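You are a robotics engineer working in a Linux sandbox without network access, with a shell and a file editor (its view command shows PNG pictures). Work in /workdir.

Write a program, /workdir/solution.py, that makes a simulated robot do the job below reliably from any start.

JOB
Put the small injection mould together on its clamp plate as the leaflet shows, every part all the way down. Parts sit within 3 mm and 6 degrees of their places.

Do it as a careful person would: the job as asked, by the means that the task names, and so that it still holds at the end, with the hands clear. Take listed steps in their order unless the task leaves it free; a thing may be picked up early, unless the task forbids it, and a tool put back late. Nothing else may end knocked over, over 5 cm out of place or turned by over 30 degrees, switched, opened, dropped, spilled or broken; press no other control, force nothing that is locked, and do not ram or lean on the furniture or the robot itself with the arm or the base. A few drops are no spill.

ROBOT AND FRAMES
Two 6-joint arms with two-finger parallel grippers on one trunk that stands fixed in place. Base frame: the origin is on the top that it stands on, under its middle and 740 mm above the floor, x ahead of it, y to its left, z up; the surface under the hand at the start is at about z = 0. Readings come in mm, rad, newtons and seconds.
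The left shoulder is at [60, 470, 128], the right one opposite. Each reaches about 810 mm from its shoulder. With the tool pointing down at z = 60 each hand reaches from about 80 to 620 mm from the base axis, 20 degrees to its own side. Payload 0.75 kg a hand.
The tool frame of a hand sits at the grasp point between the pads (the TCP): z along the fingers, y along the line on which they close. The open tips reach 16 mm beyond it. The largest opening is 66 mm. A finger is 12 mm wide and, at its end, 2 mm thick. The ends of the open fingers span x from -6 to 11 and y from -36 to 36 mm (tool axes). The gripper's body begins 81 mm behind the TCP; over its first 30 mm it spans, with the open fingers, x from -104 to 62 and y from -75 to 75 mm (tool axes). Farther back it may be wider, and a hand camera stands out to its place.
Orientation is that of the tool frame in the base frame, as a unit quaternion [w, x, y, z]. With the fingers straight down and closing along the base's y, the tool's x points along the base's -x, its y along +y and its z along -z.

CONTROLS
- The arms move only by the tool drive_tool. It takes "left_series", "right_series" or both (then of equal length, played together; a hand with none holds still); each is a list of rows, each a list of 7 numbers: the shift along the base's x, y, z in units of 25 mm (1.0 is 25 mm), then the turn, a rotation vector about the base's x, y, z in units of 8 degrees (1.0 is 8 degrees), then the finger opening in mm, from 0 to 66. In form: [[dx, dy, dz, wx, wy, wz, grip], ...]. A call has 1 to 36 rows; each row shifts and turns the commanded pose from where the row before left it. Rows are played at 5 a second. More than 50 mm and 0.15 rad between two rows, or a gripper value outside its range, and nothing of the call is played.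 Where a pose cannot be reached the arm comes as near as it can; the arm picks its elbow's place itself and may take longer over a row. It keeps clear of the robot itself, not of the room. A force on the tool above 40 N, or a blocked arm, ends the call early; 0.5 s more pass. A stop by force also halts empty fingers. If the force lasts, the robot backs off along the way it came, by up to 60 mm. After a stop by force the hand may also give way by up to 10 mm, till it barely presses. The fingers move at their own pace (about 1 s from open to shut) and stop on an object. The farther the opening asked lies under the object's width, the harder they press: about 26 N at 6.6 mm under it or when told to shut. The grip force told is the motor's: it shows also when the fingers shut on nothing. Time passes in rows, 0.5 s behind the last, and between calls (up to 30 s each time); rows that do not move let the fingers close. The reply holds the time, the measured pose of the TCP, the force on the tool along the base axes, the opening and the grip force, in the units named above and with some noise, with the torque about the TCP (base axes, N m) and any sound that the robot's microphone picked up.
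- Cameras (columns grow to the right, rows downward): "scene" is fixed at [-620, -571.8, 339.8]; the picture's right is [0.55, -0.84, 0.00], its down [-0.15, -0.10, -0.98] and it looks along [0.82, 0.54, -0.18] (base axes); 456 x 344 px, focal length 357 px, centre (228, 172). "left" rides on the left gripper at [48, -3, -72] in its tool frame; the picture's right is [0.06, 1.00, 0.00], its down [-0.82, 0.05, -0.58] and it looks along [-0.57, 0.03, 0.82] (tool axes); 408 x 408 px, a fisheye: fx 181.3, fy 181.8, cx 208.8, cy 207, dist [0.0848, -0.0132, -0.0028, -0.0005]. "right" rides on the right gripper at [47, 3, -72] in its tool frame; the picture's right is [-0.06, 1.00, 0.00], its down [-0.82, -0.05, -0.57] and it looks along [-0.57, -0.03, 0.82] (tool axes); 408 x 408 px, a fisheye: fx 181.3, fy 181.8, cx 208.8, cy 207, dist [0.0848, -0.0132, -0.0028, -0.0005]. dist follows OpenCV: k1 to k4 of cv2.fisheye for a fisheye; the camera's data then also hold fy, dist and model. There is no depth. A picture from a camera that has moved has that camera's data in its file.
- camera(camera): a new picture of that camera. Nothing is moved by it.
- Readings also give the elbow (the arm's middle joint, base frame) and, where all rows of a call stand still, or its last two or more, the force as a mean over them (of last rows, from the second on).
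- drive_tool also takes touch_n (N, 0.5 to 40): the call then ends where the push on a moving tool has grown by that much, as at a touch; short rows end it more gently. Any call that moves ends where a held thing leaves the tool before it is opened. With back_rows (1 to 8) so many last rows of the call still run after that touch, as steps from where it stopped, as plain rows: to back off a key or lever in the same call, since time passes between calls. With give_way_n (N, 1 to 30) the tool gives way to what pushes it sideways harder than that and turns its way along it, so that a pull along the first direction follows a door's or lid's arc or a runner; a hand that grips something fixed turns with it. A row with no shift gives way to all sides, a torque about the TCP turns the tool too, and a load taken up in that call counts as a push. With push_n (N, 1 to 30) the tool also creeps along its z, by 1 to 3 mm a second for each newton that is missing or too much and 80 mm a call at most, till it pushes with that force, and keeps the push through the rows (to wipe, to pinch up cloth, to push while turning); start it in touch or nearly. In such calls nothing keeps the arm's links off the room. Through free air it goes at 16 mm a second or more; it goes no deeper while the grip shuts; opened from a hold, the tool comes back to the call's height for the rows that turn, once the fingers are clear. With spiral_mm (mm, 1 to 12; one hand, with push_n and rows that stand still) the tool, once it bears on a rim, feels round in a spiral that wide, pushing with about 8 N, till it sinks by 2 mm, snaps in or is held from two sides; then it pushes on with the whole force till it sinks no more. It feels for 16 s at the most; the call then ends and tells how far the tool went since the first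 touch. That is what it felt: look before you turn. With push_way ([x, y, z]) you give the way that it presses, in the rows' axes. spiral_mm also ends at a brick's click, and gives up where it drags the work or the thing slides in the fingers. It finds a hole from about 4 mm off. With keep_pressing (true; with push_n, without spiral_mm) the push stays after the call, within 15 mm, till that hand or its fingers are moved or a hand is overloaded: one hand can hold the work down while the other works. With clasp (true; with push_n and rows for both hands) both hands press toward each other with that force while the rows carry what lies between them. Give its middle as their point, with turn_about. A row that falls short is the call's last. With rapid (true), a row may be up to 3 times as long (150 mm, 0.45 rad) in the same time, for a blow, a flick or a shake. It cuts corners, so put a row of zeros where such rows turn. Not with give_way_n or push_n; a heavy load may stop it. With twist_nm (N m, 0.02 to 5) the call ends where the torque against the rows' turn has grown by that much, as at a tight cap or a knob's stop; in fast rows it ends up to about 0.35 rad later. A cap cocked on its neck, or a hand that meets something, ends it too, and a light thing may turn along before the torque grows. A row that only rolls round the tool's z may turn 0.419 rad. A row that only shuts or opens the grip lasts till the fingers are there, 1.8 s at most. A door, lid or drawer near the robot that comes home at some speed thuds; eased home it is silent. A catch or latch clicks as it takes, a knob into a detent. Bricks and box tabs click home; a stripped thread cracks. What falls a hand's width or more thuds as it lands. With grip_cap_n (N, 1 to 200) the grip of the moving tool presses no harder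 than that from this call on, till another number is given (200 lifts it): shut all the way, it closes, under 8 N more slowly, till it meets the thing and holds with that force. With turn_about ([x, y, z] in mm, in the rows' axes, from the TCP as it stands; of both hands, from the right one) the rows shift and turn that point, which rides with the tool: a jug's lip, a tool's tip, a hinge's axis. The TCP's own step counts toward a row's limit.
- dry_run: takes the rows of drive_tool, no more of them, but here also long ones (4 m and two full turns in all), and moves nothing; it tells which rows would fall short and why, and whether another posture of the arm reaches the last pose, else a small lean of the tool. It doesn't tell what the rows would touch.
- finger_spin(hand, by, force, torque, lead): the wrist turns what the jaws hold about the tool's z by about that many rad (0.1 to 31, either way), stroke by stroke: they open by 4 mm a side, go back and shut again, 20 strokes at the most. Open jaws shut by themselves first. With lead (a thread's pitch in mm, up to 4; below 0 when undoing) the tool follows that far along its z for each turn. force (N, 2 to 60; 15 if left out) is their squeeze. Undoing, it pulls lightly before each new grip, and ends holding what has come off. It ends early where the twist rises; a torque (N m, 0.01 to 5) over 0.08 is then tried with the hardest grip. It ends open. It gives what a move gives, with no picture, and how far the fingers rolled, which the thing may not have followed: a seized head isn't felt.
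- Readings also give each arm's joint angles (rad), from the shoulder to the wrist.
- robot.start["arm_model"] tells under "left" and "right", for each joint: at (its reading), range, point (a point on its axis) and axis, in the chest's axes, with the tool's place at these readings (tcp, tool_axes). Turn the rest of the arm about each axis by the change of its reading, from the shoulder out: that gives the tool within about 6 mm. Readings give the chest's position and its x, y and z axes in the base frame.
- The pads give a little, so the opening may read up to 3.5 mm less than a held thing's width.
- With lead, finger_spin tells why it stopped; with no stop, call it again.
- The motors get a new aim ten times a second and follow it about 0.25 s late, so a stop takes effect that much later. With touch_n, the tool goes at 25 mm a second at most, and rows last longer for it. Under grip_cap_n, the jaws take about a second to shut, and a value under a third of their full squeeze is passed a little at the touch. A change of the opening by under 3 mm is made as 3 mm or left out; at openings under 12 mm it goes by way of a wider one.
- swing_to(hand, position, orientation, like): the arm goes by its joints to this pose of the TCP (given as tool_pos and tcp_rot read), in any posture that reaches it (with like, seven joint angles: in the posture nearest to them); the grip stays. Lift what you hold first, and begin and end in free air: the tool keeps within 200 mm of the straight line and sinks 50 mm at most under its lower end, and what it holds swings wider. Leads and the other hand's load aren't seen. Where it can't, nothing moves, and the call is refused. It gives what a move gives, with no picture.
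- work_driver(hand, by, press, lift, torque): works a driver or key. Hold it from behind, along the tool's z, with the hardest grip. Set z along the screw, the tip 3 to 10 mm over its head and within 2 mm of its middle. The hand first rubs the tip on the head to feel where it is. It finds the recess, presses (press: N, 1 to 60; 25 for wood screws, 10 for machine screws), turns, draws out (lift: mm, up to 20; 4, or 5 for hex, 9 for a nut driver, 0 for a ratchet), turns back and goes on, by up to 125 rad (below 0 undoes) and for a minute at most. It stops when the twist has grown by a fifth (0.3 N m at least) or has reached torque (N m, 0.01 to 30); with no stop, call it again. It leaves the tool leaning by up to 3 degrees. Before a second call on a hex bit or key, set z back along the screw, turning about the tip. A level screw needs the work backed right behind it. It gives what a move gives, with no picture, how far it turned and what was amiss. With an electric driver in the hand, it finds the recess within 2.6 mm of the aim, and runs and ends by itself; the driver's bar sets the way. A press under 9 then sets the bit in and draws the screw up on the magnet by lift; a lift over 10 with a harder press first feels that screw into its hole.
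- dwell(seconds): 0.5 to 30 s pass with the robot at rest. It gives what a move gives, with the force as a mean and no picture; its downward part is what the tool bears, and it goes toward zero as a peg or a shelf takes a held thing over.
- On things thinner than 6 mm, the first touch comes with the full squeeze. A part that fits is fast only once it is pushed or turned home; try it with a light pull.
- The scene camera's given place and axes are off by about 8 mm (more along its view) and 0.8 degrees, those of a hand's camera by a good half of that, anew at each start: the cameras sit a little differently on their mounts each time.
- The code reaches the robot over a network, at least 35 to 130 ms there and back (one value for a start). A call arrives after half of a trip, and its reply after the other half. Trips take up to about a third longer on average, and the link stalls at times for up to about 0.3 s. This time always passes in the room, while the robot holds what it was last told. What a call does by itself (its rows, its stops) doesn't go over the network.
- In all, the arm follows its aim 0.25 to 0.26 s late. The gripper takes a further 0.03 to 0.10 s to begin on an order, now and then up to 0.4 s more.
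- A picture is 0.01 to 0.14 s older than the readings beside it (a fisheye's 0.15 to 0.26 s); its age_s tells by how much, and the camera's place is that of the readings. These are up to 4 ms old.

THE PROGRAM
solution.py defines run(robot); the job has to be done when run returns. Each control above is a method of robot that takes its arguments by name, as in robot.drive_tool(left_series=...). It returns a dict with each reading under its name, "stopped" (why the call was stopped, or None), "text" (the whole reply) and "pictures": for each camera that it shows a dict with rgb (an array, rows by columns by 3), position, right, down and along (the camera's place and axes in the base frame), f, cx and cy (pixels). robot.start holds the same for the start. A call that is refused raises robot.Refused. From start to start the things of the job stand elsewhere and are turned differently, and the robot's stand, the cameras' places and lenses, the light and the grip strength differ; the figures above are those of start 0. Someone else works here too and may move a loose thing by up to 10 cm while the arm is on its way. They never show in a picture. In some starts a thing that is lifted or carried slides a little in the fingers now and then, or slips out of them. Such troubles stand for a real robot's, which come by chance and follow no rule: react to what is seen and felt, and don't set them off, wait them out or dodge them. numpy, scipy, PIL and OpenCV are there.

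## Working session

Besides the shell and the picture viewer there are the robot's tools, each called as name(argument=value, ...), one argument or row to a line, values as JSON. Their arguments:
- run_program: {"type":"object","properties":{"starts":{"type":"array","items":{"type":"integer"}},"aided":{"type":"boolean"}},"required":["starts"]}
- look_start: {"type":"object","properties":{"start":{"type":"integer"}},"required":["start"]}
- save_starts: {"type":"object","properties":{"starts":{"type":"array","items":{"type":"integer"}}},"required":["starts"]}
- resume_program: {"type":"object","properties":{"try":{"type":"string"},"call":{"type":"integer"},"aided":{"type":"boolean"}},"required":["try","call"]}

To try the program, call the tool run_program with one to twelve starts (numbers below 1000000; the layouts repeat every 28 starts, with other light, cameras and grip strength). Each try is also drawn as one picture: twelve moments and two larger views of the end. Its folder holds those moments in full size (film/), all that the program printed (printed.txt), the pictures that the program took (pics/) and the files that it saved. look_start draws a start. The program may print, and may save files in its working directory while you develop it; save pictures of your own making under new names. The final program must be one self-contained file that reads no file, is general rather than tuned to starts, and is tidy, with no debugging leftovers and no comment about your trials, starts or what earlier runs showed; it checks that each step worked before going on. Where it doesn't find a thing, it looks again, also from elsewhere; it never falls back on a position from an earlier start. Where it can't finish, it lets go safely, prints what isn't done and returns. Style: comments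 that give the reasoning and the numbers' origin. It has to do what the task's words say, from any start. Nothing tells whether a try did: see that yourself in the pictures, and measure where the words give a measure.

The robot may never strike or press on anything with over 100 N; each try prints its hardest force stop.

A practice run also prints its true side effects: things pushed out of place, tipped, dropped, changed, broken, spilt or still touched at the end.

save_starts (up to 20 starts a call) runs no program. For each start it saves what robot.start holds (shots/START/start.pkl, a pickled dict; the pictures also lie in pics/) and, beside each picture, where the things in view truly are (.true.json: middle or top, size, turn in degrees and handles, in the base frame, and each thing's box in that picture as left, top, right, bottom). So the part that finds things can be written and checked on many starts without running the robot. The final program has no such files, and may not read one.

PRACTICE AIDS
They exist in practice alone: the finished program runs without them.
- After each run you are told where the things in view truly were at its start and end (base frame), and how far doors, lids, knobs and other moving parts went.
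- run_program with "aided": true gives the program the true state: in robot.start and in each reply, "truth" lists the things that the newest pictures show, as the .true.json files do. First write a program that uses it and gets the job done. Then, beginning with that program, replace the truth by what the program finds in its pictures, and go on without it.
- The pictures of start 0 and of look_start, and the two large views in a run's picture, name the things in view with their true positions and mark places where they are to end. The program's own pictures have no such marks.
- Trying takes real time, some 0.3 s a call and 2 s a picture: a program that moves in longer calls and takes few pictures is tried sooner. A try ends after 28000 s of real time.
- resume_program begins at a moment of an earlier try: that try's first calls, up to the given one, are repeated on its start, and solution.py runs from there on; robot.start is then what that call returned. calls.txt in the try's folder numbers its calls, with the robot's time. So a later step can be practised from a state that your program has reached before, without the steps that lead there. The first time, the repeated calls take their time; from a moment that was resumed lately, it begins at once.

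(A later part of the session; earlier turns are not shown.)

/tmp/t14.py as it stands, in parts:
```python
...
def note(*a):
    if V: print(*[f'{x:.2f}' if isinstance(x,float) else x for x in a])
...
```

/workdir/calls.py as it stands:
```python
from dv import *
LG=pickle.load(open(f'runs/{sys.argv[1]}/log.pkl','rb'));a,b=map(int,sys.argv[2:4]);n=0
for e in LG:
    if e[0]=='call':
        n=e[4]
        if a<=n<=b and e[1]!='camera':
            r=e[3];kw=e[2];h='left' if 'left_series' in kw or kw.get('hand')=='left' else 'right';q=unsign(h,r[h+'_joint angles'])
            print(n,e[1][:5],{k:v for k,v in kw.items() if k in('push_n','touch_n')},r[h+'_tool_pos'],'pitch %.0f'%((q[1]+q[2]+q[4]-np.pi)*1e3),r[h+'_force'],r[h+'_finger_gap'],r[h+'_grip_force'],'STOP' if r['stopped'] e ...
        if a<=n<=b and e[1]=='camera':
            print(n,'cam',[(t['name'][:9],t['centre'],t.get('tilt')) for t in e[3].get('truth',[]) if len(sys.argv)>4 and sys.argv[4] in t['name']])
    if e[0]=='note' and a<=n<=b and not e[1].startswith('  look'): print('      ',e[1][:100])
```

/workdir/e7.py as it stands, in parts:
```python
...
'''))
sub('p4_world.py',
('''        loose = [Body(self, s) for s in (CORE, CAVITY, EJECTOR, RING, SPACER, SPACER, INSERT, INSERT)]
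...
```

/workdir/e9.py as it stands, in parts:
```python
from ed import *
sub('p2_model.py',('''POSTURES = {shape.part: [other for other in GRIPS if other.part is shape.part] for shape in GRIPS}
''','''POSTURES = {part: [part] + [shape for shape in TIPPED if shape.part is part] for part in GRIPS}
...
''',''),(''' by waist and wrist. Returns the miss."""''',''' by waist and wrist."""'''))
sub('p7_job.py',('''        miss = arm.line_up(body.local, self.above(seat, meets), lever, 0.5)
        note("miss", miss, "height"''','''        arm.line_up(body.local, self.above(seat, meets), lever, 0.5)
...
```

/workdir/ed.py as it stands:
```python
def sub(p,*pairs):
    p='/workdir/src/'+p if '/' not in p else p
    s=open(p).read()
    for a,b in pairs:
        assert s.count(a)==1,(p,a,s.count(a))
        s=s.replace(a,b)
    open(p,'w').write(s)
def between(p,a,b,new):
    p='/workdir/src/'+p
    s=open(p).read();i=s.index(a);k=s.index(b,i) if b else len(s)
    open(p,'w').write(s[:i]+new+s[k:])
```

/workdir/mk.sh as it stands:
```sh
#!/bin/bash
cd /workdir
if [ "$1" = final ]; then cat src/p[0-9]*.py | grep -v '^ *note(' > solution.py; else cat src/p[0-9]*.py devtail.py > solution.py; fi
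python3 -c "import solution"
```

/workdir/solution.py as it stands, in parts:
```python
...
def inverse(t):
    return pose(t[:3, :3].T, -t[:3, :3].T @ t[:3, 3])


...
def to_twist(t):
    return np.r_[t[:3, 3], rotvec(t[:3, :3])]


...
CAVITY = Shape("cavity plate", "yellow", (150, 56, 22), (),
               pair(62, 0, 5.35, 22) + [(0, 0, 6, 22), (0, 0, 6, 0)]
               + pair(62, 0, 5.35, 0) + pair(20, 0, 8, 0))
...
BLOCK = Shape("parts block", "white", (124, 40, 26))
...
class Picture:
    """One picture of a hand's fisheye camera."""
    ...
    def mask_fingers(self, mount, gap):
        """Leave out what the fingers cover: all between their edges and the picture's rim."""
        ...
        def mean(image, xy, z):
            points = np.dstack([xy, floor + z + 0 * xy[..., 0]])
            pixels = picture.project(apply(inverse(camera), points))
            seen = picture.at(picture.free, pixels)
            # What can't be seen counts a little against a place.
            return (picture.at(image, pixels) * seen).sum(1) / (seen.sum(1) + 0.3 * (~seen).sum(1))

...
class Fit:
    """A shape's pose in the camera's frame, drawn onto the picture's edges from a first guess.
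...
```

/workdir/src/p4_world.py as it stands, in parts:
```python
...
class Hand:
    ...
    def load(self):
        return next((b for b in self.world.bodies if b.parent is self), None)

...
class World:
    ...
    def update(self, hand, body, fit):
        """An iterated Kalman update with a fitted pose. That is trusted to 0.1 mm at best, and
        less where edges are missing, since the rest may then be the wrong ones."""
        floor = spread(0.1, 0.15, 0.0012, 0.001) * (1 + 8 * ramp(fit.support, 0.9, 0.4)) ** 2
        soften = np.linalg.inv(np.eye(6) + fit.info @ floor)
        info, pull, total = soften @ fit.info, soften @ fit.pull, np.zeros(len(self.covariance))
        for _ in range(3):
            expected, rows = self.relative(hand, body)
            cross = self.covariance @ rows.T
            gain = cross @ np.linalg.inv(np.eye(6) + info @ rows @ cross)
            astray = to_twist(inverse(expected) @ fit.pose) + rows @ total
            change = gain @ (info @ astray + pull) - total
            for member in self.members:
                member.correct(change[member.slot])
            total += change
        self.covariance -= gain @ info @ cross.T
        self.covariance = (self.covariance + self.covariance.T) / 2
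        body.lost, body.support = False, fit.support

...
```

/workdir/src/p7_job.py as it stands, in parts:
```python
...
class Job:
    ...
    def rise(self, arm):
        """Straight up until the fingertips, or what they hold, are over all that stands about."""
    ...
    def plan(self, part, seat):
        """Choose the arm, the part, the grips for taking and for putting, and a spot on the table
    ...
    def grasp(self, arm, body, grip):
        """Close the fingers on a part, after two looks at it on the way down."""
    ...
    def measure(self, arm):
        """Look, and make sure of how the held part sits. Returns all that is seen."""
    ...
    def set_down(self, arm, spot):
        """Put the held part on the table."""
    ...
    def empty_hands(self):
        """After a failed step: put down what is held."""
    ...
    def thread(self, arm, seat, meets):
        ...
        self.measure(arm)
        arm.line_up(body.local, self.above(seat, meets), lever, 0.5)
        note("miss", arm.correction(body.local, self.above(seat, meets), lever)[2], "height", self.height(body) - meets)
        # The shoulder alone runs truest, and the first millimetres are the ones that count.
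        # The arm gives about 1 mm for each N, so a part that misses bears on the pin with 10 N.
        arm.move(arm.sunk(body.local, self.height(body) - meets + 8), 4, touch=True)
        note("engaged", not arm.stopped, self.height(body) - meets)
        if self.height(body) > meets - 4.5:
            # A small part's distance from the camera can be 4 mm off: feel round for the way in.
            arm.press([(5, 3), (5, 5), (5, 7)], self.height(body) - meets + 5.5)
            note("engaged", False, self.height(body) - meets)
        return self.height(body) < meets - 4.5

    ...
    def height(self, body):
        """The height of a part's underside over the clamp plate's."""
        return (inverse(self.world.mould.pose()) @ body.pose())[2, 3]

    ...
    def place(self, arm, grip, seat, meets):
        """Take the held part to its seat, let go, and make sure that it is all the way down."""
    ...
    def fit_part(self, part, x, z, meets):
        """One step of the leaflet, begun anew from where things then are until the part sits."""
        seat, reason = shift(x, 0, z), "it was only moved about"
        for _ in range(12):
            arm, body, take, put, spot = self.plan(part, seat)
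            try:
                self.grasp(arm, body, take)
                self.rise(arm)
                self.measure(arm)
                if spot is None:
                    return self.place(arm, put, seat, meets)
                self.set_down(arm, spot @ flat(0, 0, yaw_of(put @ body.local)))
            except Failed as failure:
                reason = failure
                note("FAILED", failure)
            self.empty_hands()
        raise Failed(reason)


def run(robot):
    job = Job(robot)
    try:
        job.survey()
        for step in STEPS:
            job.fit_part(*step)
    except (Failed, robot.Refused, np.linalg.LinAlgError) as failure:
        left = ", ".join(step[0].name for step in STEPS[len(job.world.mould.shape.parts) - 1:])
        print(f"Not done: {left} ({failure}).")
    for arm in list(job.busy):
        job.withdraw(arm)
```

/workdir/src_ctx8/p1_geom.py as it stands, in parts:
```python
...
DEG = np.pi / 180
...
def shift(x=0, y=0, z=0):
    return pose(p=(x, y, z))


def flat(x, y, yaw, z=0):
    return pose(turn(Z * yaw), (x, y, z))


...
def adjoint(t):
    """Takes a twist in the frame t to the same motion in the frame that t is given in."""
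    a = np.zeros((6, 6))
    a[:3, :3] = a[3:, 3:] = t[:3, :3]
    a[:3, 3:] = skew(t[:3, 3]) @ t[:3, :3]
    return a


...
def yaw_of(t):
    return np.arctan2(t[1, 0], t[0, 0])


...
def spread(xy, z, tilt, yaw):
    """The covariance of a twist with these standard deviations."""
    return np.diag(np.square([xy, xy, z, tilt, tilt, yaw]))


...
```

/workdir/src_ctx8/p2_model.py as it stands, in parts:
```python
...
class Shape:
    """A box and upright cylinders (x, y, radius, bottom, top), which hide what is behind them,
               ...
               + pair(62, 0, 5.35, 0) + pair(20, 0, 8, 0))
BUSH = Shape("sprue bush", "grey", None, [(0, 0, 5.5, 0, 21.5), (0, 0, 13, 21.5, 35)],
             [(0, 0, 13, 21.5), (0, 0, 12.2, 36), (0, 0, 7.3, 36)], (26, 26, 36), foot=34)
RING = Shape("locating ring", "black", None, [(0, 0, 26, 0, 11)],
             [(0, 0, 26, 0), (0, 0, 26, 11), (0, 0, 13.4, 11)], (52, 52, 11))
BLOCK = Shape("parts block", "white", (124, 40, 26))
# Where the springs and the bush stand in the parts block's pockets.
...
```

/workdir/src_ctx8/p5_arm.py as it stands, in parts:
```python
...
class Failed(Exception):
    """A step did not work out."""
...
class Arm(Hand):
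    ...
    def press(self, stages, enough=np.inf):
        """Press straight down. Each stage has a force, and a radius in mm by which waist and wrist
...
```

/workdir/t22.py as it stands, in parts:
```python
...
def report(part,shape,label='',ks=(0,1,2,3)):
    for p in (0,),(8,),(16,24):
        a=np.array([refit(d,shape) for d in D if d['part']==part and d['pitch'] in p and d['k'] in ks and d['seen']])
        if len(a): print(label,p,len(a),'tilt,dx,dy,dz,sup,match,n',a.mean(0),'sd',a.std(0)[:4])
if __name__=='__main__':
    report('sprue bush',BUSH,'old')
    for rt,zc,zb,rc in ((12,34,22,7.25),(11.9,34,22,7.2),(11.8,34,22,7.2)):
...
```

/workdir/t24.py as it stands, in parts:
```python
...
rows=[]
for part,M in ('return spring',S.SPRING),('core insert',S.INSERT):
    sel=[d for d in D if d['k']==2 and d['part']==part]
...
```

```bash
cd /workdir && cat > t25.py <<'E'
from t22 import *
for rt,zc,zb,rc,rh in ((11.7,34.3,21.5,7.1,13),(11.6,34.5,21.5,7.1,13),(11.7,34.5,22,7.1,13),(11.6,34.5,22,7.1,13)):
    B=Shape("b","grey",None,[(0,0,5.5,0,zb),(0,0,rh,zb,zc),(0,0,rt,zc,36)],[(0,0,rh,zb),(0,0,rh,zc),(0,0,rt,36),(0,0,rc,36)],(26,26,36),foot=35)
    report('sprue bush',B,str((rt,zc,zb,rc,rh)),(0,2))
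for r,lo,hi,ri in (7.7,1.5,30,4.9),(7.7,1.5,29,5.1),(7.8,1.5,29,5.1),(7.7,1,29.5,5.2):
    B=Shape("s","blue",None,[(0,0,r,lo,hi)],[(0,0,r,lo),(0,0,r,hi),(0,0,ri,hi)],(15.4,15.4,30))
    report('return spring',B,str((r,lo,hi,ri)),(1,3))
E
OMP_NUM_THREADS=1 python3 t25.py | sed 's/tilt,dx,dy,dz,sup,match,n//'
```

```text
(11.7, 34.3, 21.5, 7.1, 13) (0,) 42  [  0.61  -0.27   0.07  -1.42   0.88   0.91 104.98] sd [0.52 0.2  0.16 0.32]
(11.7, 34.3, 21.5, 7.1, 13) (8,) 20  [ -0.23  -0.5    0.05  -1.02   0.82   0.88 102.05] sd [0.68 0.18 0.14 0.23]
(11.7, 34.3, 21.5, 7.1, 13) (16, 24) 6  [  0.7   -0.3    0.08  -0.68   0.78   0.89 101.83] sd [0.59 0.12 0.2  0.07]
(11.6, 34.5, 21.5, 7.1, 13) (0,) 42  [  0.27  -0.37   0.07  -1.56   0.87   0.89 105.17] sd [0.51 0.21 0.17 0.25]
(11.6, 34.5, 21.5, 7.1, 13) (8,) 20  [ -0.54  -0.57   0.06  -1.13   0.81   0.89 105.6 ] sd [0.68 0.13 0.15 0.18]
(11.6, 34.5, 21.5, 7.1, 13) (16, 24) 6  [  0.22  -0.46   0.08  -0.79   0.79   0.89 106.  ] sd [0.56 0.2  0.19 0.12]
(11.7, 34.5, 22, 7.1, 13) (0,) 42  [  1.1    0.15   0.07  -1.61   0.88   0.91 104.29] sd [0.52 0.23 0.18 0.29]
(11.7, 34.5, 22, 7.1, 13) (8,) 20  [  0.22   0.     0.06  -1.42   0.81   0.88 105.  ] sd [0.72 0.2  0.16 0.2 ]
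(11.7, 34.5, 22, 7.1, 13) (16, 24) 6  [  1.05   0.29   0.18  -1.35   0.78   0.89 103.17] sd [0.52 0.09 0.23 0.08]
(11.6, 34.5, 22, 7.1, 13) (0,) 42  [  0.71   0.04   0.08  -1.79   0.87   0.89 105.12] sd [0.51 0.23 0.18 0.24]
(11.6, 34.5, 22, 7.1, 13) (8,) 20  [ -0.07  -0.07   0.06  -1.55   0.8    0.88 105.7 ] sd [0.71 0.19 0.16 0.19]
(11.6, 34.5, 22, 7.1, 13) (16, 24) 6  [  0.74   0.19   0.17  -1.45   0.78   0.89 105.67] sd [0.5  0.14 0.23 0.1 ]
(7.7, 1.5, 30, 4.9) (0,) 74  [-1.21  0.6  -0.01 -0.14  0.75  0.84 53.78] sd [1.72 0.35 0.09 1.04]
(7.7, 1.5, 30, 4.9) (8,) 43  [-1.33  0.74 -0.02 -0.31  0.76  0.85 56.72] sd [1.66 0.26 0.12 0.84]
(7.7, 1.5, 30, 4.9) (16, 24) 26  [-0.44  0.55 -0.03  0.2   0.73  0.83 55.35] sd [2.96 0.95 0.08 1.23]
(7.7, 1.5, 29, 5.1) (0,) 74  [-0.2   0.83 -0.   -0.65  0.74  0.84 53.07] sd [2.   0.4  0.12 1.23]
(7.7, 1.5, 29, 5.1) (8,) 43  [-0.73  1.07  0.01 -1.45  0.74  0.83 56.16] sd [2.06 0.34 0.15 1.12]
(7.7, 1.5, 29, 5.1) (16, 24) 26  [-0.83  0.81 -0.05 -1.2   0.71  0.81 52.65] sd [3.23 0.95 0.12 1.62]
(7.8, 1.5, 29, 5.1) (0,) 74  [-0.22  0.47 -0.    0.04  0.75  0.84 53.01] sd [2.06 0.38 0.11 1.25]
(7.8, 1.5, 29, 5.1) (8,) 43  [-0.71  0.74 -0.01 -0.84  0.75  0.84 55.95] sd [2.06 0.33 0.14 1.14]
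(7.8, 1.5, 29, 5.1) (16, 24) 26  [-0.93  0.44 -0.06 -0.62  0.67  0.79 53.27] sd [3.07 0.97 0.12 1.57]
(7.7, 1, 29.5, 5.2) (0,) 74  [-0.77  0.42 -0.01 -0.03  0.74  0.84 53.68] sd [2.   0.43 0.08 1.37]
(7.7, 1, 29.5, 5.2) (8,) 43  [-1.19  0.63 -0.01 -0.58  0.73  0.83 56.19] sd [1.85 0.29 0.11 0.89]
(7.7, 1, 29.5, 5.2) (16, 24) 26  [-0.28  0.35 -0.03 -0.04  0.73  0.82 51.81] sd [3.12 0.79 0.09 1.57]
```

```bash
cd /workdir && python3 - <<'E'
from ed import *
sub('p2_model.py',("""BUSH = Shape("sprue bush", "grey", None, [(0, 0, 5.5, 0, 21.5), (0, 0, 13, 21.5, 35)],
             [(0, 0, 13, 21.5), (0, 0, 12.2, 36), (0, 0, 7.3, 36)], (26, 26, 36), foot=34)
""","""BUSH = Shape("sprue bush", "grey", None,
             [(0, 0, 5.5, 0, 22), (0, 0, 13, 22, 34.5), (0, 0, 11.6, 34.5, 36)],
             [(0, 0, 13, 22), (0, 0, 13, 34.5), (0, 0, 11.6, 36), (0, 0, 7.1, 36)],
             (26, 26, 36), foot=35)
"""))
sub('p4_world.py',("""** 2
        soften =""","""** 2
        if body.shape.radius < 20:
            # A small part's top shows well, but its tilt about the top only to a few degrees.
            top = adjoint(shift(z=body.shape.height))
            floor += top @ spread(0, 0, 4 * DEG, 0) @ top.T
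        soften ="""))
sub('p7_job.py',("""            # A small part's distance from the camera can be 4 mm off: feel round for the way in.
            arm.press([(5, 3), (5, 5), (5, 7)], self.height(body) - meets + 5.5)
""","""            # Feel round for the way in. A wide sway would turn a round part over in the fingers.
            sways = [3] if body.shape.round else [3, 5, 7]
            arm.press([(5, sway) for sway in sways], self.height(body) - meets + 5.5)
"""))
between('p7_job.py',"        for _ in range(12):\n            arm, body, take","def run(robot)",'''        for _ in range(12):
            if not any(arm.load() for arm in self.arms):
                arm, body, take, put, spot = self.plan(part, seat)
            try:
                if not arm.load():
                    self.grasp(arm, body, take)
                self.rise(arm)
                self.measure(arm)
                if spot is None:
                    return self.place(arm, put, seat, meets)
                self.set_down(arm, spot @ flat(0, 0, yaw_of(put @ body.local)))
            except Failed as failure:
                reason = failure
                note("FAILED", failure)
            if part is not BUSH:  # that one stays in the hand: on the table it would fall over
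                self.empty_hands()
        raise Failed(reason)


''')
E
grep -n "def spread" -A5 src/p1_geom.py; ./mk.sh; cat rp.py | head -40
```

```text
79:def spread(xy, z, tilt, yaw):
80-    """The covariance of a twist with these standard deviations."""
81-    return np.diag(np.square([xy, xy, z, tilt, tilt, yaw]))
82-
83-
84-# ---------------------------------------------------------------------------------------------
"""replay(run, n): run the present code against the logged replies up to call n; returns the Job"""
import dv
from dv import *
class Stop(BaseException): pass
class Fake:
    class Refused(Exception): pass
    def __init__(s,LG,n): s.start=LG[0][1];s.C=[e for e in LG if e[0]=='call'];s.i=0;s.n=n
    def __getattr__(s,k):
        def f(**kw):
            if s.i>=s.n or s.i>=len(s.C): raise Stop
            e=s.C[s.i];s.i+=1
            if e[1]!=k: print('diverged at',s.i,k,e[1]);raise Stop
            return e[3]
        return f
JOB=[]
_i=Job.__init__
def _init(j,r): JOB.append(j);_i(j,r)
Job.__init__=_init
dv.note=lambda *a:None
def replay(run,n):
    global FK
    FK=Fake(pickle.load(open(f'runs/{run}/log.pkl','rb')),n)
    try: dv.run(FK)
    except Stop: pass
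    return JOB[-1]
```

```bash
cd /workdir && cat > t28.py <<'E'
from solution import *
import pickle
D=pickle.load(open('/tmp/bush.pkl','rb'))
OLD = Shape("sprue bush", "grey", None, [(0, 0, 5.5, 0, 21.5), (0, 0, 13, 21.5, 35)],[(0, 0, 13, 21.5), (0, 0, 12.2, 36), (0, 0, 7.3, 36)], (26, 26, 36), foot=34)
ALT = Shape("b","grey",None,BUSH.cylinders,BUSH.rims,(26,26,36),foot=34)
for K in 0,1,5:
  for nm,M in ('old',OLD),('new',BUSH),('alt',ALT):
    a=[]
    for d in D:
        if d['k']!=K: continue
        P=Picture(d['pic']);P.mask_fingers(d['mount'],d['gap']);rel=inverse(d['cam'])@d['bush']
        others=[(BLOCK,inverse(d['block'])@d['cam'],.4)] if K<2 else [(CAVITY,inverse(d['mould']@shift(z=80))@d['cam'],.4)]
        f=Fit(P,M,rel,rel,4*spread(.7,.4 if K<2 else 5,.02,.01),others,[4,3.5,2.5,2])
        a.append([f.support,f.seen,f.share,to_twist(inverse(rel)@f.pose)[2]+((inverse(d['mould'])@d['bush'])[2,3]-80.5 if K==5 else 0)])
    a=np.array(a);print(K,nm,len(a),'sup',np.percentile(a[:,0],[0,10,50]),'seen',np.percentile(a[:,1],[0,50]),'z',a[:,3].mean().round(2),a[:,3].std().round(2))
E
python3 t28.py
```

```text
0 old 34 sup [0.69 0.72 0.81] seen [48. 49.] z -0.08 0.04
0 new 34 sup [0.64 0.73 0.77] seen [63. 64.] z -0.01 0.03
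0 alt 34 sup [0.66 0.69 0.76] seen [42. 44.] z -0.13 0.02
1 old 34 sup [0.62 0.65 0.79] seen [73. 77.] z -0.41 0.18
1 new 34 sup [0.69 0.73 0.79] seen [92. 98.] z -0.06 0.07
1 alt 34 sup [0.73 0.79 0.86] seen [68.  73.5] z -0.33 0.11
5 old 33 sup [0.62 0.71 0.82] seen [38. 57.] z -2.0 1.39
5 new 33 sup [0.44 0.68 0.83] seen [57. 80.] z -0.21 1.03
5 alt 33 sup [0.68 0.71 0.85] seen [41. 62.] z -0.28 0.48
```

```bash
cd /workdir && cat > t25.py <<'E'
from t22 import *
report('sprue bush',BUSH,'new')
report('sprue bush',Shape("b","grey",None,BUSH.cylinders,BUSH.rims,(26,26,36),foot=34),'alt')
E
OMP_NUM_THREADS=1 python3 t25.py | sed 's/tilt,dx,dy,dz,sup,match,n//'
```

```text
new (0,) 64  [  0.81   0.09   0.07  -1.81   0.86   0.89 105.17] sd [0.58 0.27 0.19 0.26]
new (8,) 30  [ -0.03  -0.04   0.05  -1.57   0.8    0.88 105.8 ] sd [0.74 0.22 0.16 0.24]
new (16, 24) 9  [  0.77   0.2    0.12  -1.39   0.77   0.89 105.33] sd [0.47 0.11 0.26 0.12]
alt (0,) 64  [ 0.78  0.07  0.04 -1.71  0.88  0.9  96.59] sd [0.57 0.27 0.18 0.46]
alt (8,) 30  [ -0.17  -0.13   0.05  -1.52   0.83   0.88 102.07] sd [0.68 0.22 0.17 0.24]
alt (16, 24) 9  [  0.67   0.13   0.1   -1.36   0.8    0.89 104.78] sd [0.49 0.14 0.26 0.14]
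```

```bash
cd /workdir && sed -i 's/(26, 26, 36), foot=35)/(26, 26, 36), foot=34)/' src/p2_model.py && ./mk.sh && awk '/PLAN locating/{c++} c>=1' runs/036_start2006/notes.txt | head -14 | cut -c1-170; python3 calls.py 036_start2006 318 330 | cut -c1-200
```

```text
PLAN locating ring 0.00 right  pitch 8.00 at [  94.69 -313.15   -0.18] posture -1 to None clamp [155.02  -2.36]
  look 322 r pabl:0.97/1.2 lori:0.89/1.7
  look 324 r pabl:0.94/1.8 lori:0.86/1.3
pick off [ 0.06  0.21 -0.32  0.1  -0.01  0.18]
FAILED the fingers missed the locating ring
    candidate -1 [ 173.17 -364.76    0.  ] 0.00 0.89 0.91 0.81888765 74 1.00 1.11
  look 332 r pabl:0.99/1.4 lori:0.37/1.8
    candidate -1 [ 174.31 -365.22   -1.64] 0.01 0.87 0.91 0.87570554 153 1.00 0.45
    candidate -1 [ 175.97 -362.17    0.  ] 0.00 0.85 0.91 0.87425435 151 1.00 0.30
  look 335 r lori:0.85/0.3
cost 0.36 [inf, np.float64(0.4)]
PLAN locating ring 0.00 right  pitch 8.00 at [ 175.05 -362.1    -0.99] posture -1 to None clamp [155.04  -2.38]
  look 338 r pabl:0.70/1.9 lori:0.95/1.8
  look 340 r lori:0.84/2.0
318 drive {} [153.6, 2.1, 155.2] pitch -8 [0.1, 0.0, -3.8] 65.7 0.0 
319 drive {} [73.9, 12.4, 155.6] pitch -15 [0.7, 7.0, 0.4] 65.7 0.1 
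320 cam []
       verify [-0.09  0.17 -2.64 -1.88 -1.51 -0.  ] 0.91
       cost 0.35 [inf, np.float64(0.3)]
       PLAN locating ring 0.00 right  pitch 8.00 at [  94.69 -313.15   -0.18] posture -1 to None clamp [155
321 drive {} [95.9, -305.9, 151.2] pitch 124 [0.9, 3.7, 2.7] 65.7 0.1 
322 cam []
323 drive {} [94.0, -306.5, 63.2] pitch 123 [-0.2, 0.5, 2.9] 65.7 0.1 
324 cam []
325 drive {} [95.4, -301.3, 33.6] pitch 75 [-0.5, 0.3, 3.6] 65.7 0.2 
326 drive {} [95.8, -301.6, 26.3] pitch 75 [-0.5, 1.1, 3.9] 65.7 0.1 
327 drive {'touch_n': 20} [94.7, -305.7, 18.0] pitch 118 [-0.8, -1.0, 1.8] 65.7 0.1 
       pick off [ 0.06  0.21 -0.32  0.1  -0.01  0.18]
328 drive {} [94.7, -306.4, 18.1] pitch 124 [-0.9, -2.7, 0.5] 0.0 23.1 
329 drive {} [94.4, -306.0, 18.0] pitch 120 [0.9, 2.3, 0.8] 66.0 0.0 
       FAILED the fingers missed the locating ring
330 drive {} [94.4, -306.3, 150.2] pitch 115 [1.0, 0.8, -2.9] 66.0 0.0 
```

run_program(
  starts=[2012,2013,2014,2015,2016,2017,2018,2019,2020,2021,2022,2032],
)

```text
start 2012: the program ran to its end; ended at 876 s after 404 calls; force stops 1, the hardest at 40 N; side effects: none; picture: runs/037_start2012/film.png
truly, at the start (base frame, mm): mould clamp plate middle [160.0, -102.0, 54.0], turned 64.0 degrees; spacer block middle [250.0, -246.0, 22.0], turned 106.0 degrees; spacer block middle [259.0, -323.0, 22.0], turned 103.0 degrees; ejector pin plate middle [130.0, -290.0, 39.0], turned 81.0 degrees; return spring middle [313.0, 74.0, 31.0], turned 123.0 degrees; return spring middle [292.0, 106.0, 31.0], turned 123.0 degrees; core plate middle [23.0, -252.0, 10.0], turned 84.0 degrees; core insert middle [279.0, 14.0, 12.0], turned 100.0 degrees; core insert middle [124.0, 158.0, 12.0], turned 95.0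 degrees; cavity plate middle [38.0, 185.0, 11.0], turned 78.0 degrees; sprue bush middle [269.0, 141.0, 30.0], turned 123.0 degrees; locating ring middle [249.0, 276.0, 6.0], turned 65.0 degrees; parts block middle [290.0, 109.0, 13.0], turned 123.0 degrees
truly, at the end (base frame, mm): mould clamp plate middle [157.0, -103.0, 54.0], turned 63.0 degrees; spacer block middle [184.0, -47.0, 38.0], turned 63.0 degrees; spacer block middle [129.0, -158.0, 38.0], turned 63.0 degrees; ejector pin plate middle [157.0, -103.0, 55.0], turned 63.0 degrees; core plate middle [157.0, -103.0, 70.0], turned 63.0 degrees; cavity plate middle [157.0, -102.0, 91.0], turned 63.0 degrees; sprue bush middle [156.0, -102.0, 98.0], turned 117.0 degrees; locating ring middle [156.0, -102.0, 108.0], turned 53.0 degrees

start 2013: the program ran to its end; ended at 768 s after 368 calls; force stops 1, the hardest at 40 N; side effects: none; picture: runs/037_start2013/film.png
truly, at the start (base frame, mm): mould clamp plate middle [101.0, -29.0, 54.0], turned 90.0 degrees; spacer block middle [239.0, -63.0, 22.0], turned 79.0 degrees; spacer block middle [206.0, -135.0, 22.0], turned 129.0 degrees; ejector pin plate middle [117.0, -192.0, 39.0], turned 93.0 degrees; return spring middle [239.0, 70.0, 31.0], turned 69.0 degrees; return spring middle [253.0, 106.0, 31.0], turned 69.0 degrees; core plate middle [3.0, -281.0, 10.0], turned 81.0 degrees; core insert middle [174.0, 123.0, 12.0], turned 76.0 degrees; core insert middle [98.0, 202.0, 12.0], turned 62.0 degrees; cavity plate middle [3.0, 178.0, 11.0], turned 66.0 degrees; sprue bush middle [268.0, 145.0, 30.0], turned 69.0 degrees; locating ring middle [129.0, 328.0, 6.0], turned 64.0 degrees
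truly, at the end (base frame, mm): mould clamp plate middle [101.0, -26.0, 54.0], turned 90.0 degrees; spacer block middle [101.0, 36.0, 38.0], turned 90.0 degrees; spacer block middle [101.0, -89.0, 38.0], turned 90.0 degrees; ejector pin plate middle [101.0, -26.0, 55.0], turned -90.0 degrees; core plate middle [100.0, -27.0, 70.0], turned 90.0 degrees; cavity plate middle [100.0, -26.0, 91.0], turned 90.0 degrees; sprue bush middle [100.0, -27.0, 98.0], turned 78.0 degrees; locating ring middle [100.0, -27.0, 108.0], turned 64.0 degrees

start 2014: the program ran to its end; ended at 694 s after 339 calls; force stops 2, the hardest at 40 N; side effects: none; picture: runs/037_start2014/film.png
truly, at the start (base frame, mm): mould clamp plate middle [119.0, -13.0, 54.0], turned 99.0 degrees; spacer block middle [130.0, -149.0, 22.0], turned 99.0 degrees; spacer block middle [262.0, -177.0, 22.0], turned 94.0 degrees; ejector pin plate middle [107.0, -296.0, 39.0], turned 103.0 degrees; return spring middle [207.0, 238.0, 31.0], turned 54.0 degrees; return spring middle [230.0, 269.0, 31.0], turned 54.0 degrees; core plate middle [26.0, -251.0, 10.0], turned 91.0 degrees; core insert middle [229.0, 44.0, 12.0], turned 105.0 degrees; core insert middle [98.0, 141.0, 12.0], turned 69.0 degrees; cavity plate middle [0.0, 177.0, 11.0], turned 74.0 degrees; sprue bush middle [254.0, 303.0, 30.0], turned 54.0 degrees; locating ring middle [113.0, 302.0, 6.0], turned 112.0 degrees; parts block middle [232.0, 272.0, 13.0], turned 54.0 degrees
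truly, at the end (base frame, mm): mould clamp plate middle [119.0, -11.0, 54.0], turned 99.0 degrees; spacer block middle [109.0, 50.0, 38.0], turned 99.0 degrees; spacer block middle [129.0, -73.0, 38.0], turned 99.0 degrees; ejector pin plate middle [119.0, -11.0, 55.0], turned 99.0 degrees; core plate middle [119.0, -11.0, 70.0], turned 99.0 degrees; cavity plate middle [119.0, -11.0, 91.0], turned 99.0 degrees; sprue bush middle [119.0, -11.0, 98.0], turned 54.0 degrees; locating ring middle [118.0, -11.0, 108.0], turned 105.0 degrees; parts block middle [234.0, 272.0, 13.0], turned 55.0 degrees

start 2015: the program ran to its end; ended at 794 s after 373 calls; force stops 1, the hardest at 40 N; side effects: none; picture: runs/037_start2015/film.png
truly, at the start (base frame, mm): mould clamp plate middle [171.0, 35.0, 54.0], turned -76.0 degrees; spacer block middle [60.0, 95.0, 22.0], turned -105.0 degrees; spacer block middle [14.0, 296.0, 22.0], turned -62.0 degrees; ejector pin plate middle [132.0, 290.0, 39.0], turned -72.0 degrees; return spring middle [47.0, -174.0, 31.0], turned -83.0 degrees; return spring middle [51.0, -212.0, 31.0], turned -83.0 degrees; core plate middle [240.0, 307.0, 10.0], turned -109.0 degrees; core insert middle [168.0, -120.0, 12.0], turned -69.0 degrees; cavity plate middle [274.0, -222.0, 11.0], turned -92.0 degrees; sprue bush middle [56.0, -253.0, 30.0], turned -83.0 degrees; locating ring middle [188.0, -185.0, 6.0], turned -68.0 degrees; sensor cover middle [630.0, 511.0, 25.0], turned -93.0 degrees; parts bin middle [630.0, 540.0, 60.0], turned -89.0 degrees; brass bush middle [554.0, -461.0, 15.0], turned 0.0 degrees; brass bush middle [554.0, -498.0, 15.0], turned 0.0 degrees; brass bush middle [554.0, -541.0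, 15.0], turned 0.0 degrees
truly, at the end (base frame, mm): mould clamp plate middle [170.0, 31.0, 54.0], turned -76.0 degrees; spacer block middle [185.0, -28.0, 38.0], turned -76.0 degrees; spacer block middle [154.0, 92.0, 38.0], turned -76.0 degrees; ejector pin plate middle [170.0, 31.0, 55.0], turned -76.0 degrees; core plate middle [170.0, 32.0, 70.0], turned -76.0 degrees; core insert middle [175.0, 12.0, 82.0], turned 5.0 degrees; cavity plate middle [169.0, 31.0, 91.0], turned -76.0 degrees; sprue bush middle [169.0, 31.0, 98.0], turned -97.0 degrees; locating ring middle [169.0, 31.0, 108.0], turned -68.0 degrees; parts block middle [57.0, -215.0, 13.0], turned -87.0 degrees; brass bush middle [606.0, -462.0, 15.0], turned 0.0 degrees

start 2016: the program ran to its end; ended at 843 s after 378 calls; force stops 1, the hardest at 40 N; side effects: none; picture: runs/037_start2016/film.png
truly, at the start (base frame, mm): mould clamp plate middle [165.0, 9.0, 54.0], turned -65.0 degrees; spacer block middle [17.0, 121.0, 22.0], turned -119.0 degrees; spacer block middle [-10.0, 189.0, 22.0], turned -80.0 degrees; ejector pin plate middle [127.0, 265.0, 39.0], turned -79.0 degrees; return spring middle [0.0, -107.0, 31.0], turned -108.0 degrees; return spring middle [-12.0, -144.0, 31.0], turned -108.0 degrees; core plate middle [243.0, 302.0, 10.0], turned -82.0 degrees; core insert middle [55.0, -112.0, 12.0], turned -83.0 degrees; core insert middle [68.0, -197.0, 12.0], turned -72.0 degrees; cavity plate middle [225.0, -198.0, 11.0], turned -102.0 degrees; sprue bush middle [-24.0, -184.0, 30.0], turned -108.0 degrees; locating ring middle [93.0, -272.0, 6.0], turned -63.0 degrees; mould leaflet middle [463.0, -20.0, 133.0], turned -100.0 degrees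; sensor cover middle [559.0, 511.0, 25.0], turned -89.0 degrees; parts block middle [-13.0, -147.0, 13.0], turned -108.0 degrees; sensor cover middle [557.0, 571.0, 25.0], turned -89.0 degrees
truly, at the end (base frame, mm): mould clamp plate middle [164.0, 8.0, 54.0], turned -65.0 degrees; spacer block middle [191.0, -48.0, 38.0], turned -65.0 degrees; spacer block middle [138.0, 64.0, 38.0], turned -65.0 degrees; ejector pin plate middle [164.0, 8.0, 55.0], turned -65.0 degrees; return spring middle [180.0, -26.0, 45.0], turned -16.0 degrees; return spring middle [149.0, 44.0, 45.0], turned -100.0 degrees; core plate middle [164.0, 9.0, 70.0], turned -65.0 degrees; core insert middle [172.0, -10.0, 82.0], turned -87.0 degrees; core insert middle [156.0, 27.0, 82.0], turned -73.0 degrees; cavity plate middle [164.0, 8.0, 91.0], turned -65.0 degrees; sprue bush middle [164.0, 8.0, 98.0], turned -105.0 degrees; locating ring middle [164.0, 8.0, 108.0], turned -68.0 degrees; brass bush middle [606.0, -462.0, 15.0], turned 0.0 degrees

start 2017: the program ran to its end; ended at 802 s after 357 calls; force stops 0; side effects: none; picture: runs/037_start2017/film.png
truly, at the start (base frame, mm): mould clamp plate middle [145.0, -30.0, 54.0], turned 77.0 degrees; spacer block middle [141.0, -172.0, 22.0], turned 81.0 degrees; spacer block middle [227.0, -286.0, 22.0], turned 72.0 degrees; ejector pin plate middle [119.0, -292.0, 39.0], turned 121.0 degrees; return spring middle [201.0, 151.0, 31.0], turned 77.0 degrees; return spring middle [210.0, 188.0, 31.0], turned 77.0 degrees; core plate middle [6.0, -202.0, 10.0], turned 102.0 degrees; core insert middle [43.0, 74.0, 12.0], turned 107.0 degrees; core insert middle [139.0, 215.0, 12.0], turned 74.0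 degrees; cavity plate middle [30.0, 269.0, 11.0], turned 70.0 degrees; sprue bush middle [219.0, 229.0, 30.0], turned 77.0 degrees; locating ring middle [127.0, 283.0, 6.0], turned 86.0 degrees; parts block middle [211.0, 192.0, 13.0], turned 77.0 degrees
truly, at the end (base frame, mm): mould clamp plate middle [142.0, -18.0, 54.0], turned 78.0 degrees; spacer block middle [156.0, 43.0, 38.0], turned 77.0 degrees; spacer block middle [129.0, -78.0, 38.0], turned 78.0 degrees; ejector pin plate middle [142.0, -18.0, 55.0], turned 78.0 degrees; core plate middle [142.0, -17.0, 70.0], turned 78.0 degrees; cavity plate middle [142.0, -17.0, 91.0], turned 78.0 degrees; sprue bush middle [142.0, -17.0, 98.0], turned 80.0 degrees; locating ring middle [142.0, -17.0, 108.0], turned 93.0 degrees; parts block middle [211.0, 192.0, 13.0], turned 78.0 degrees

start 2018: the program ran to its end; ended at 812 s after 366 calls; force stops 1, the hardest at 40 N; side effects: none; picture: runs/037_start2018/film.png
truly, at the start (base frame, mm): mould clamp plate middle [133.0, -3.0, 54.0], turned 96.0 degrees; spacer block middle [238.0, -124.0, 22.0], turned 87.0 degrees; spacer block middle [249.0, -206.0, 22.0], turned 69.0 degrees; ejector pin plate middle [145.0, -273.0, 39.0], turned 74.0 degrees; return spring middle [264.0, 166.0, 31.0], turned 105.0 degrees; return spring middle [254.0, 203.0, 31.0], turned 105.0 degrees; core plate middle [16.0, -162.0, 10.0], turned 100.0 degrees; core insert middle [76.0, 130.0, 12.0], turned 79.0 degrees; core insert middle [165.0, 197.0, 12.0], turned 84.0 degrees; cavity plate middle [32.0, 252.0, 11.0], turned 106.0 degrees; sprue bush middle [242.0, 243.0, 30.0], turned 105.0 degrees; locating ring middle [169.0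, 314.0, 6.0], turned 97.0 degrees; parts block middle [252.0, 207.0, 13.0], turned 105.0 degrees
truly, at the end (base frame, mm): mould clamp plate middle [133.0, 3.0, 54.0], turned 96.0 degrees; spacer block middle [127.0, 64.0, 38.0], turned 96.0 degrees; spacer block middle [139.0, -59.0, 38.0], turned 96.0 degrees; ejector pin plate middle [133.0, 3.0, 55.0], turned 96.0 degrees; core plate middle [133.0, 3.0, 70.0], turned 96.0 degrees; cavity plate middle [133.0, 2.0, 91.0], turned 96.0 degrees; sprue bush middle [133.0, 3.0, 98.0], turned 103.0 degrees; locating ring middle [133.0, 2.0, 108.0], turned 96.0 degrees; parts block middle [253.0, 207.0, 13.0], turned 106.0 degrees

start 2019: the program ran to its end; ended at 779 s after 367 calls; force stops 1, the hardest at 40 N; side effects: none; picture: runs/037_start2019/film.png
truly, at the start (base frame, mm): mould clamp plate middle [135.0, -5.0, 54.0], turned -78.0 degrees; spacer block middle [3.0, 128.0, 22.0], turned -98.0 degrees; spacer block middle [39.0, 251.0, 22.0], turned -56.0 degrees; ejector pin plate middle [148.0, 224.0, 39.0], turned -115.0 degrees; return spring middle [48.0, -207.0, 31.0], turned -99.0 degrees; return spring middle [42.0, -245.0, 31.0], turned -99.0 degrees; core plate middle [265.0, 140.0, 10.0], turned -108.0 degrees; core insert middle [157.0, -140.0, 12.0], turned -68.0 degrees; core insert middle [104.0, -147.0, 12.0], turned -60.0 degrees; cavity plate middle [261.0, -240.0, 11.0], turned -111.0 degrees; sprue bush middle [36.0, -286.0, 30.0], turned -99.0 degrees; locating ring middle [152.0, -314.0, 6.0], turned -87.0 degrees; mould leaflet middle [456.0, 64.0, 133.0], turned -85.0 degrees; parts block middle [42.0, -249.0, 13.0], turned -99.0 degrees
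truly, at the end (base frame, mm): mould clamp plate middle [135.0, -6.0, 54.0], turned -78.0 degrees; spacer block middle [147.0, -67.0, 38.0], turned -78.0 degrees; spacer block middle [122.0, 55.0, 38.0], turned -78.0 degrees; ejector pin plate middle [135.0, -6.0, 55.0], turned -78.0 degrees; core plate middle [134.0, -6.0, 70.0], turned -78.0 degrees; cavity plate middle [134.0, -6.0, 91.0], turned -78.0 degrees; sprue bush middle [134.0, -6.0, 98.0], turned -106.0 degrees; locating ring middle [134.0, -6.0, 108.0], turned -92.0 degrees; parts block middle [42.0, -249.0, 13.0], turned -99.0 degrees

start 2020: the program ran to its end; ended at 748 s after 354 calls; force stops 0; side effects: none; picture: runs/037_start2020/film.png
truly, at the start (base frame, mm): mould clamp plate middle [170.0, 7.0, 54.0], turned 52.0 degrees; spacer block middle [312.0, -38.0, 22.0], turned 89.0 degrees; spacer block middle [254.0, -190.0, 22.0], turned 104.0 degrees; ejector pin plate middle [165.0, -246.0, 39.0], turned 72.0 degrees; return spring middle [287.0, 159.0, 31.0], turned 81.0 degrees; return spring middle [293.0, 197.0, 31.0], turned 81.0 degrees; core plate middle [31.0, -223.0, 10.0], turned 82.0 degrees; core insert middle [142.0, 139.0, 12.0], turned 83.0 degrees; core insert middle [211.0, 140.0, 12.0], turned 95.0 degrees; cavity plate middle [45.0, 286.0, 11.0], turned 115.0 degrees; sprue bush middle [299.0, 238.0, 30.0], turned 81.0 degrees; locating ring middle [213.0, 376.0, 6.0], turned 100.0 degrees; parts block middle [294.0, 201.0, 13.0], turned 81.0 degrees
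truly, at the end (base frame, mm): mould clamp plate middle [167.0, 16.0, 54.0], turned 54.0 degrees; spacer block middle [131.0, -34.0, 38.0], turned 54.0 degrees; spacer block middle [204.0, 67.0, 38.0], turned 54.0 degrees; ejector pin plate middle [167.0, 16.0, 55.0], turned 54.0 degrees; core plate middle [167.0, 17.0, 70.0], turned 54.0 degrees; cavity plate middle [167.0, 17.0, 91.0], turned 54.0 degrees; sprue bush middle [166.0, 17.0, 98.0], turned 87.0 degrees; locating ring middle [167.0, 17.0, 108.0], turned 98.0 degrees; parts block middle [293.0, 201.0, 13.0], turned 81.0 degrees

start 2021: the program ran to its end; ended at 767 s after 352 calls; force stops 1, the hardest at 40 N; side effects: none; picture: runs/037_start2021/film.png
truly, at the start (base frame, mm): mould clamp plate middle [163.0, 54.0, 54.0], turned -87.0 degrees; spacer block middle [24.0, 119.0, 22.0], turned -84.0 degrees; spacer block middle [15.0, 215.0, 22.0], turned -128.0 degrees; ejector pin plate middle [123.0, 285.0, 39.0], turned -86.0 degrees; return spring middle [52.0, -90.0, 31.0], turned -104.0 degrees; return spring middle [43.0, -127.0, 31.0], turned -104.0 degrees; core plate middle [220.0, 269.0, 10.0], turned -73.0 degrees; core insert middle [157.0, -161.0, 12.0], turned -86.0 degrees; core insert middle [104.0, -141.0, 12.0], turned -106.0 degrees; cavity plate middle [271.0, -165.0, 11.0], turned -101.0 degrees; sprue bush middle [33.0, -167.0, 30.0], turned -104.0 degrees; locating ring middle [77.0, -301.0, 6.0], turned -98.0 degrees; sensor cover middle [559.0, 511.0, 25.0], turned -89.0 degrees; sensor cover middle [557.0, 571.0, 25.0], turned -89.0 degrees; sensor cover middle [630.0, 511.0, 25.0], turned -93.0 degrees; parts bin middle [630.0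, 540.0, 60.0], turned -89.0 degrees
truly, at the end (base frame, mm): mould clamp plate middle [162.0, 52.0, 54.0], turned -87.0 degrees; spacer block middle [166.0, -10.0, 38.0], turned -87.0 degrees; spacer block middle [159.0, 114.0, 38.0], turned -87.0 degrees; ejector pin plate middle [162.0, 52.0, 55.0], turned -87.0 degrees; core plate middle [162.0, 52.0, 70.0], turned -87.0 degrees; cavity plate middle [162.0, 52.0, 91.0], turned -87.0 degrees; sprue bush middle [162.0, 52.0, 99.0], turned -98.0 degrees; locating ring middle [163.0, 51.0, 108.0], turned -94.0 degrees

start 2022: the program ran to its end; ended at 817 s after 362 calls; force stops 1, the hardest at 40 N; side effects: none; picture: runs/037_start2022/film.png
truly, at the start (base frame, mm): mould clamp plate middle [167.0, 16.0, 54.0], turned -91.0 degrees; spacer block middle [75.0, 105.0, 22.0], turned -59.0 degrees; spacer block middle [36.0, 268.0, 22.0], turned -82.0 degrees; ejector pin plate middle [123.0, 207.0, 39.0], turned -69.0 degrees; return spring middle [15.0, -194.0, 31.0], turned -105.0 degrees; return spring middle [5.0, -231.0, 31.0], turned -105.0 degrees; core plate middle [247.0, 263.0, 10.0], turned -120.0 degrees; core insert middle [166.0, -186.0, 12.0], turned -68.0 degrees; cavity plate middle [266.0, -251.0, 11.0], turned -86.0 degrees; sprue bush middle [-6.0, -272.0, 30.0], turned -105.0 degrees; locating ring middle [183.0, -273.0, 6.0], turned -84.0 degrees; mould leaflet middle [458.0, 13.0, 133.0], turned -92.0 degrees; parts block middle [4.0, -235.0, 13.0], turned -105.0 degrees
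truly, at the end (base frame, mm): mould clamp plate middle [165.0, 14.0, 54.0], turned -91.0 degrees; spacer block middle [163.0, -48.0, 38.0], turned -91.0 degrees; spacer block middle [166.0, 76.0, 38.0], turned -92.0 degrees; ejector pin plate middle [165.0, 14.0, 55.0], turned -92.0 degrees; return spring middle [164.0, -23.0, 45.0], turned -111.0 degrees; core plate middle [165.0, 14.0, 70.0], turned -91.0 degrees; core insert middle [165.0, 33.0, 82.0], turned -83.0 degrees; core insert middle [164.0, -6.0, 82.0], turned -40.0 degrees; cavity plate middle [165.0, 14.0, 91.0], turned -91.0 degrees; sprue bush middle [165.0, 14.0, 98.0], turned -101.0 degrees; locating ring middle [165.0, 14.0, 108.0], turned -85.0 degrees; parts block middle [4.0, -235.0, 13.0], turned -105.0 degrees

start 2032: the program ran to its end; ended at 811 s after 364 calls; force stops 1, the hardest at 40 N; side effects: none; picture: runs/037_start2032/film.png
truly, at the start (base frame, mm): mould clamp plate middle [128.0, 112.0, 54.0], turned -87.0 degrees; spacer block middle [3.0, 174.0, 22.0], turned -79.0 degrees; spacer block middle [42.0, 309.0, 22.0], turned -78.0 degrees; ejector pin plate middle [119.0, 291.0, 39.0], turned -95.0 degrees; return spring middle [57.0, -128.0, 31.0], turned -95.0 degrees; return spring middle [53.0, -166.0, 31.0], turned -95.0 degrees; core plate middle [204.0, 326.0, 10.0], turned -90.0 degrees; core insert middle [118.0, -32.0, 12.0], turned -96.0 degrees; core insert middle [0.0, -97.0, 12.0], turned -93.0 degrees; cavity plate middle [217.0, -91.0, 11.0], turned -129.0 degrees; sprue bush middle [50.0, -208.0, 30.0], turned -95.0 degrees; locating ring middle [127.0, -248.0, 6.0], turned -71.0 degrees; brass bush middle [554.0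, -448.0, 15.0], turned 0.0 degrees; mould leaflet middle [460.0, 155.0, 133.0], turned -95.0 degrees; brass bush middle [554.0, -411.0, 15.0], turned 0.0 degrees; brass bush middle [606.0, -412.0, 15.0], turned 0.0 degrees
truly, at the end (base frame, mm): mould clamp plate middle [127.0, 113.0, 54.0], turned -87.0 degrees; spacer block middle [124.0, 175.0, 38.0], turned -88.0 degrees; spacer block middle [130.0, 51.0, 38.0], turned -87.0 degrees; ejector pin plate middle [127.0, 113.0, 55.0], turned 93.0 degrees; core plate middle [127.0, 113.0, 70.0], turned -87.0 degrees; core insert middle [126.0, 133.0, 82.0], turned -109.0 degrees; cavity plate middle [127.0, 113.0, 91.0], turned -87.0 degrees; sprue bush middle [127.0, 112.0, 98.0], turned -94.0 degrees; locating ring middle [127.0, 112.0, 108.0], turned -57.0 degrees; mould leaflet middle [460.0, 155.0, 133.0], turned -95.0 degrees
```

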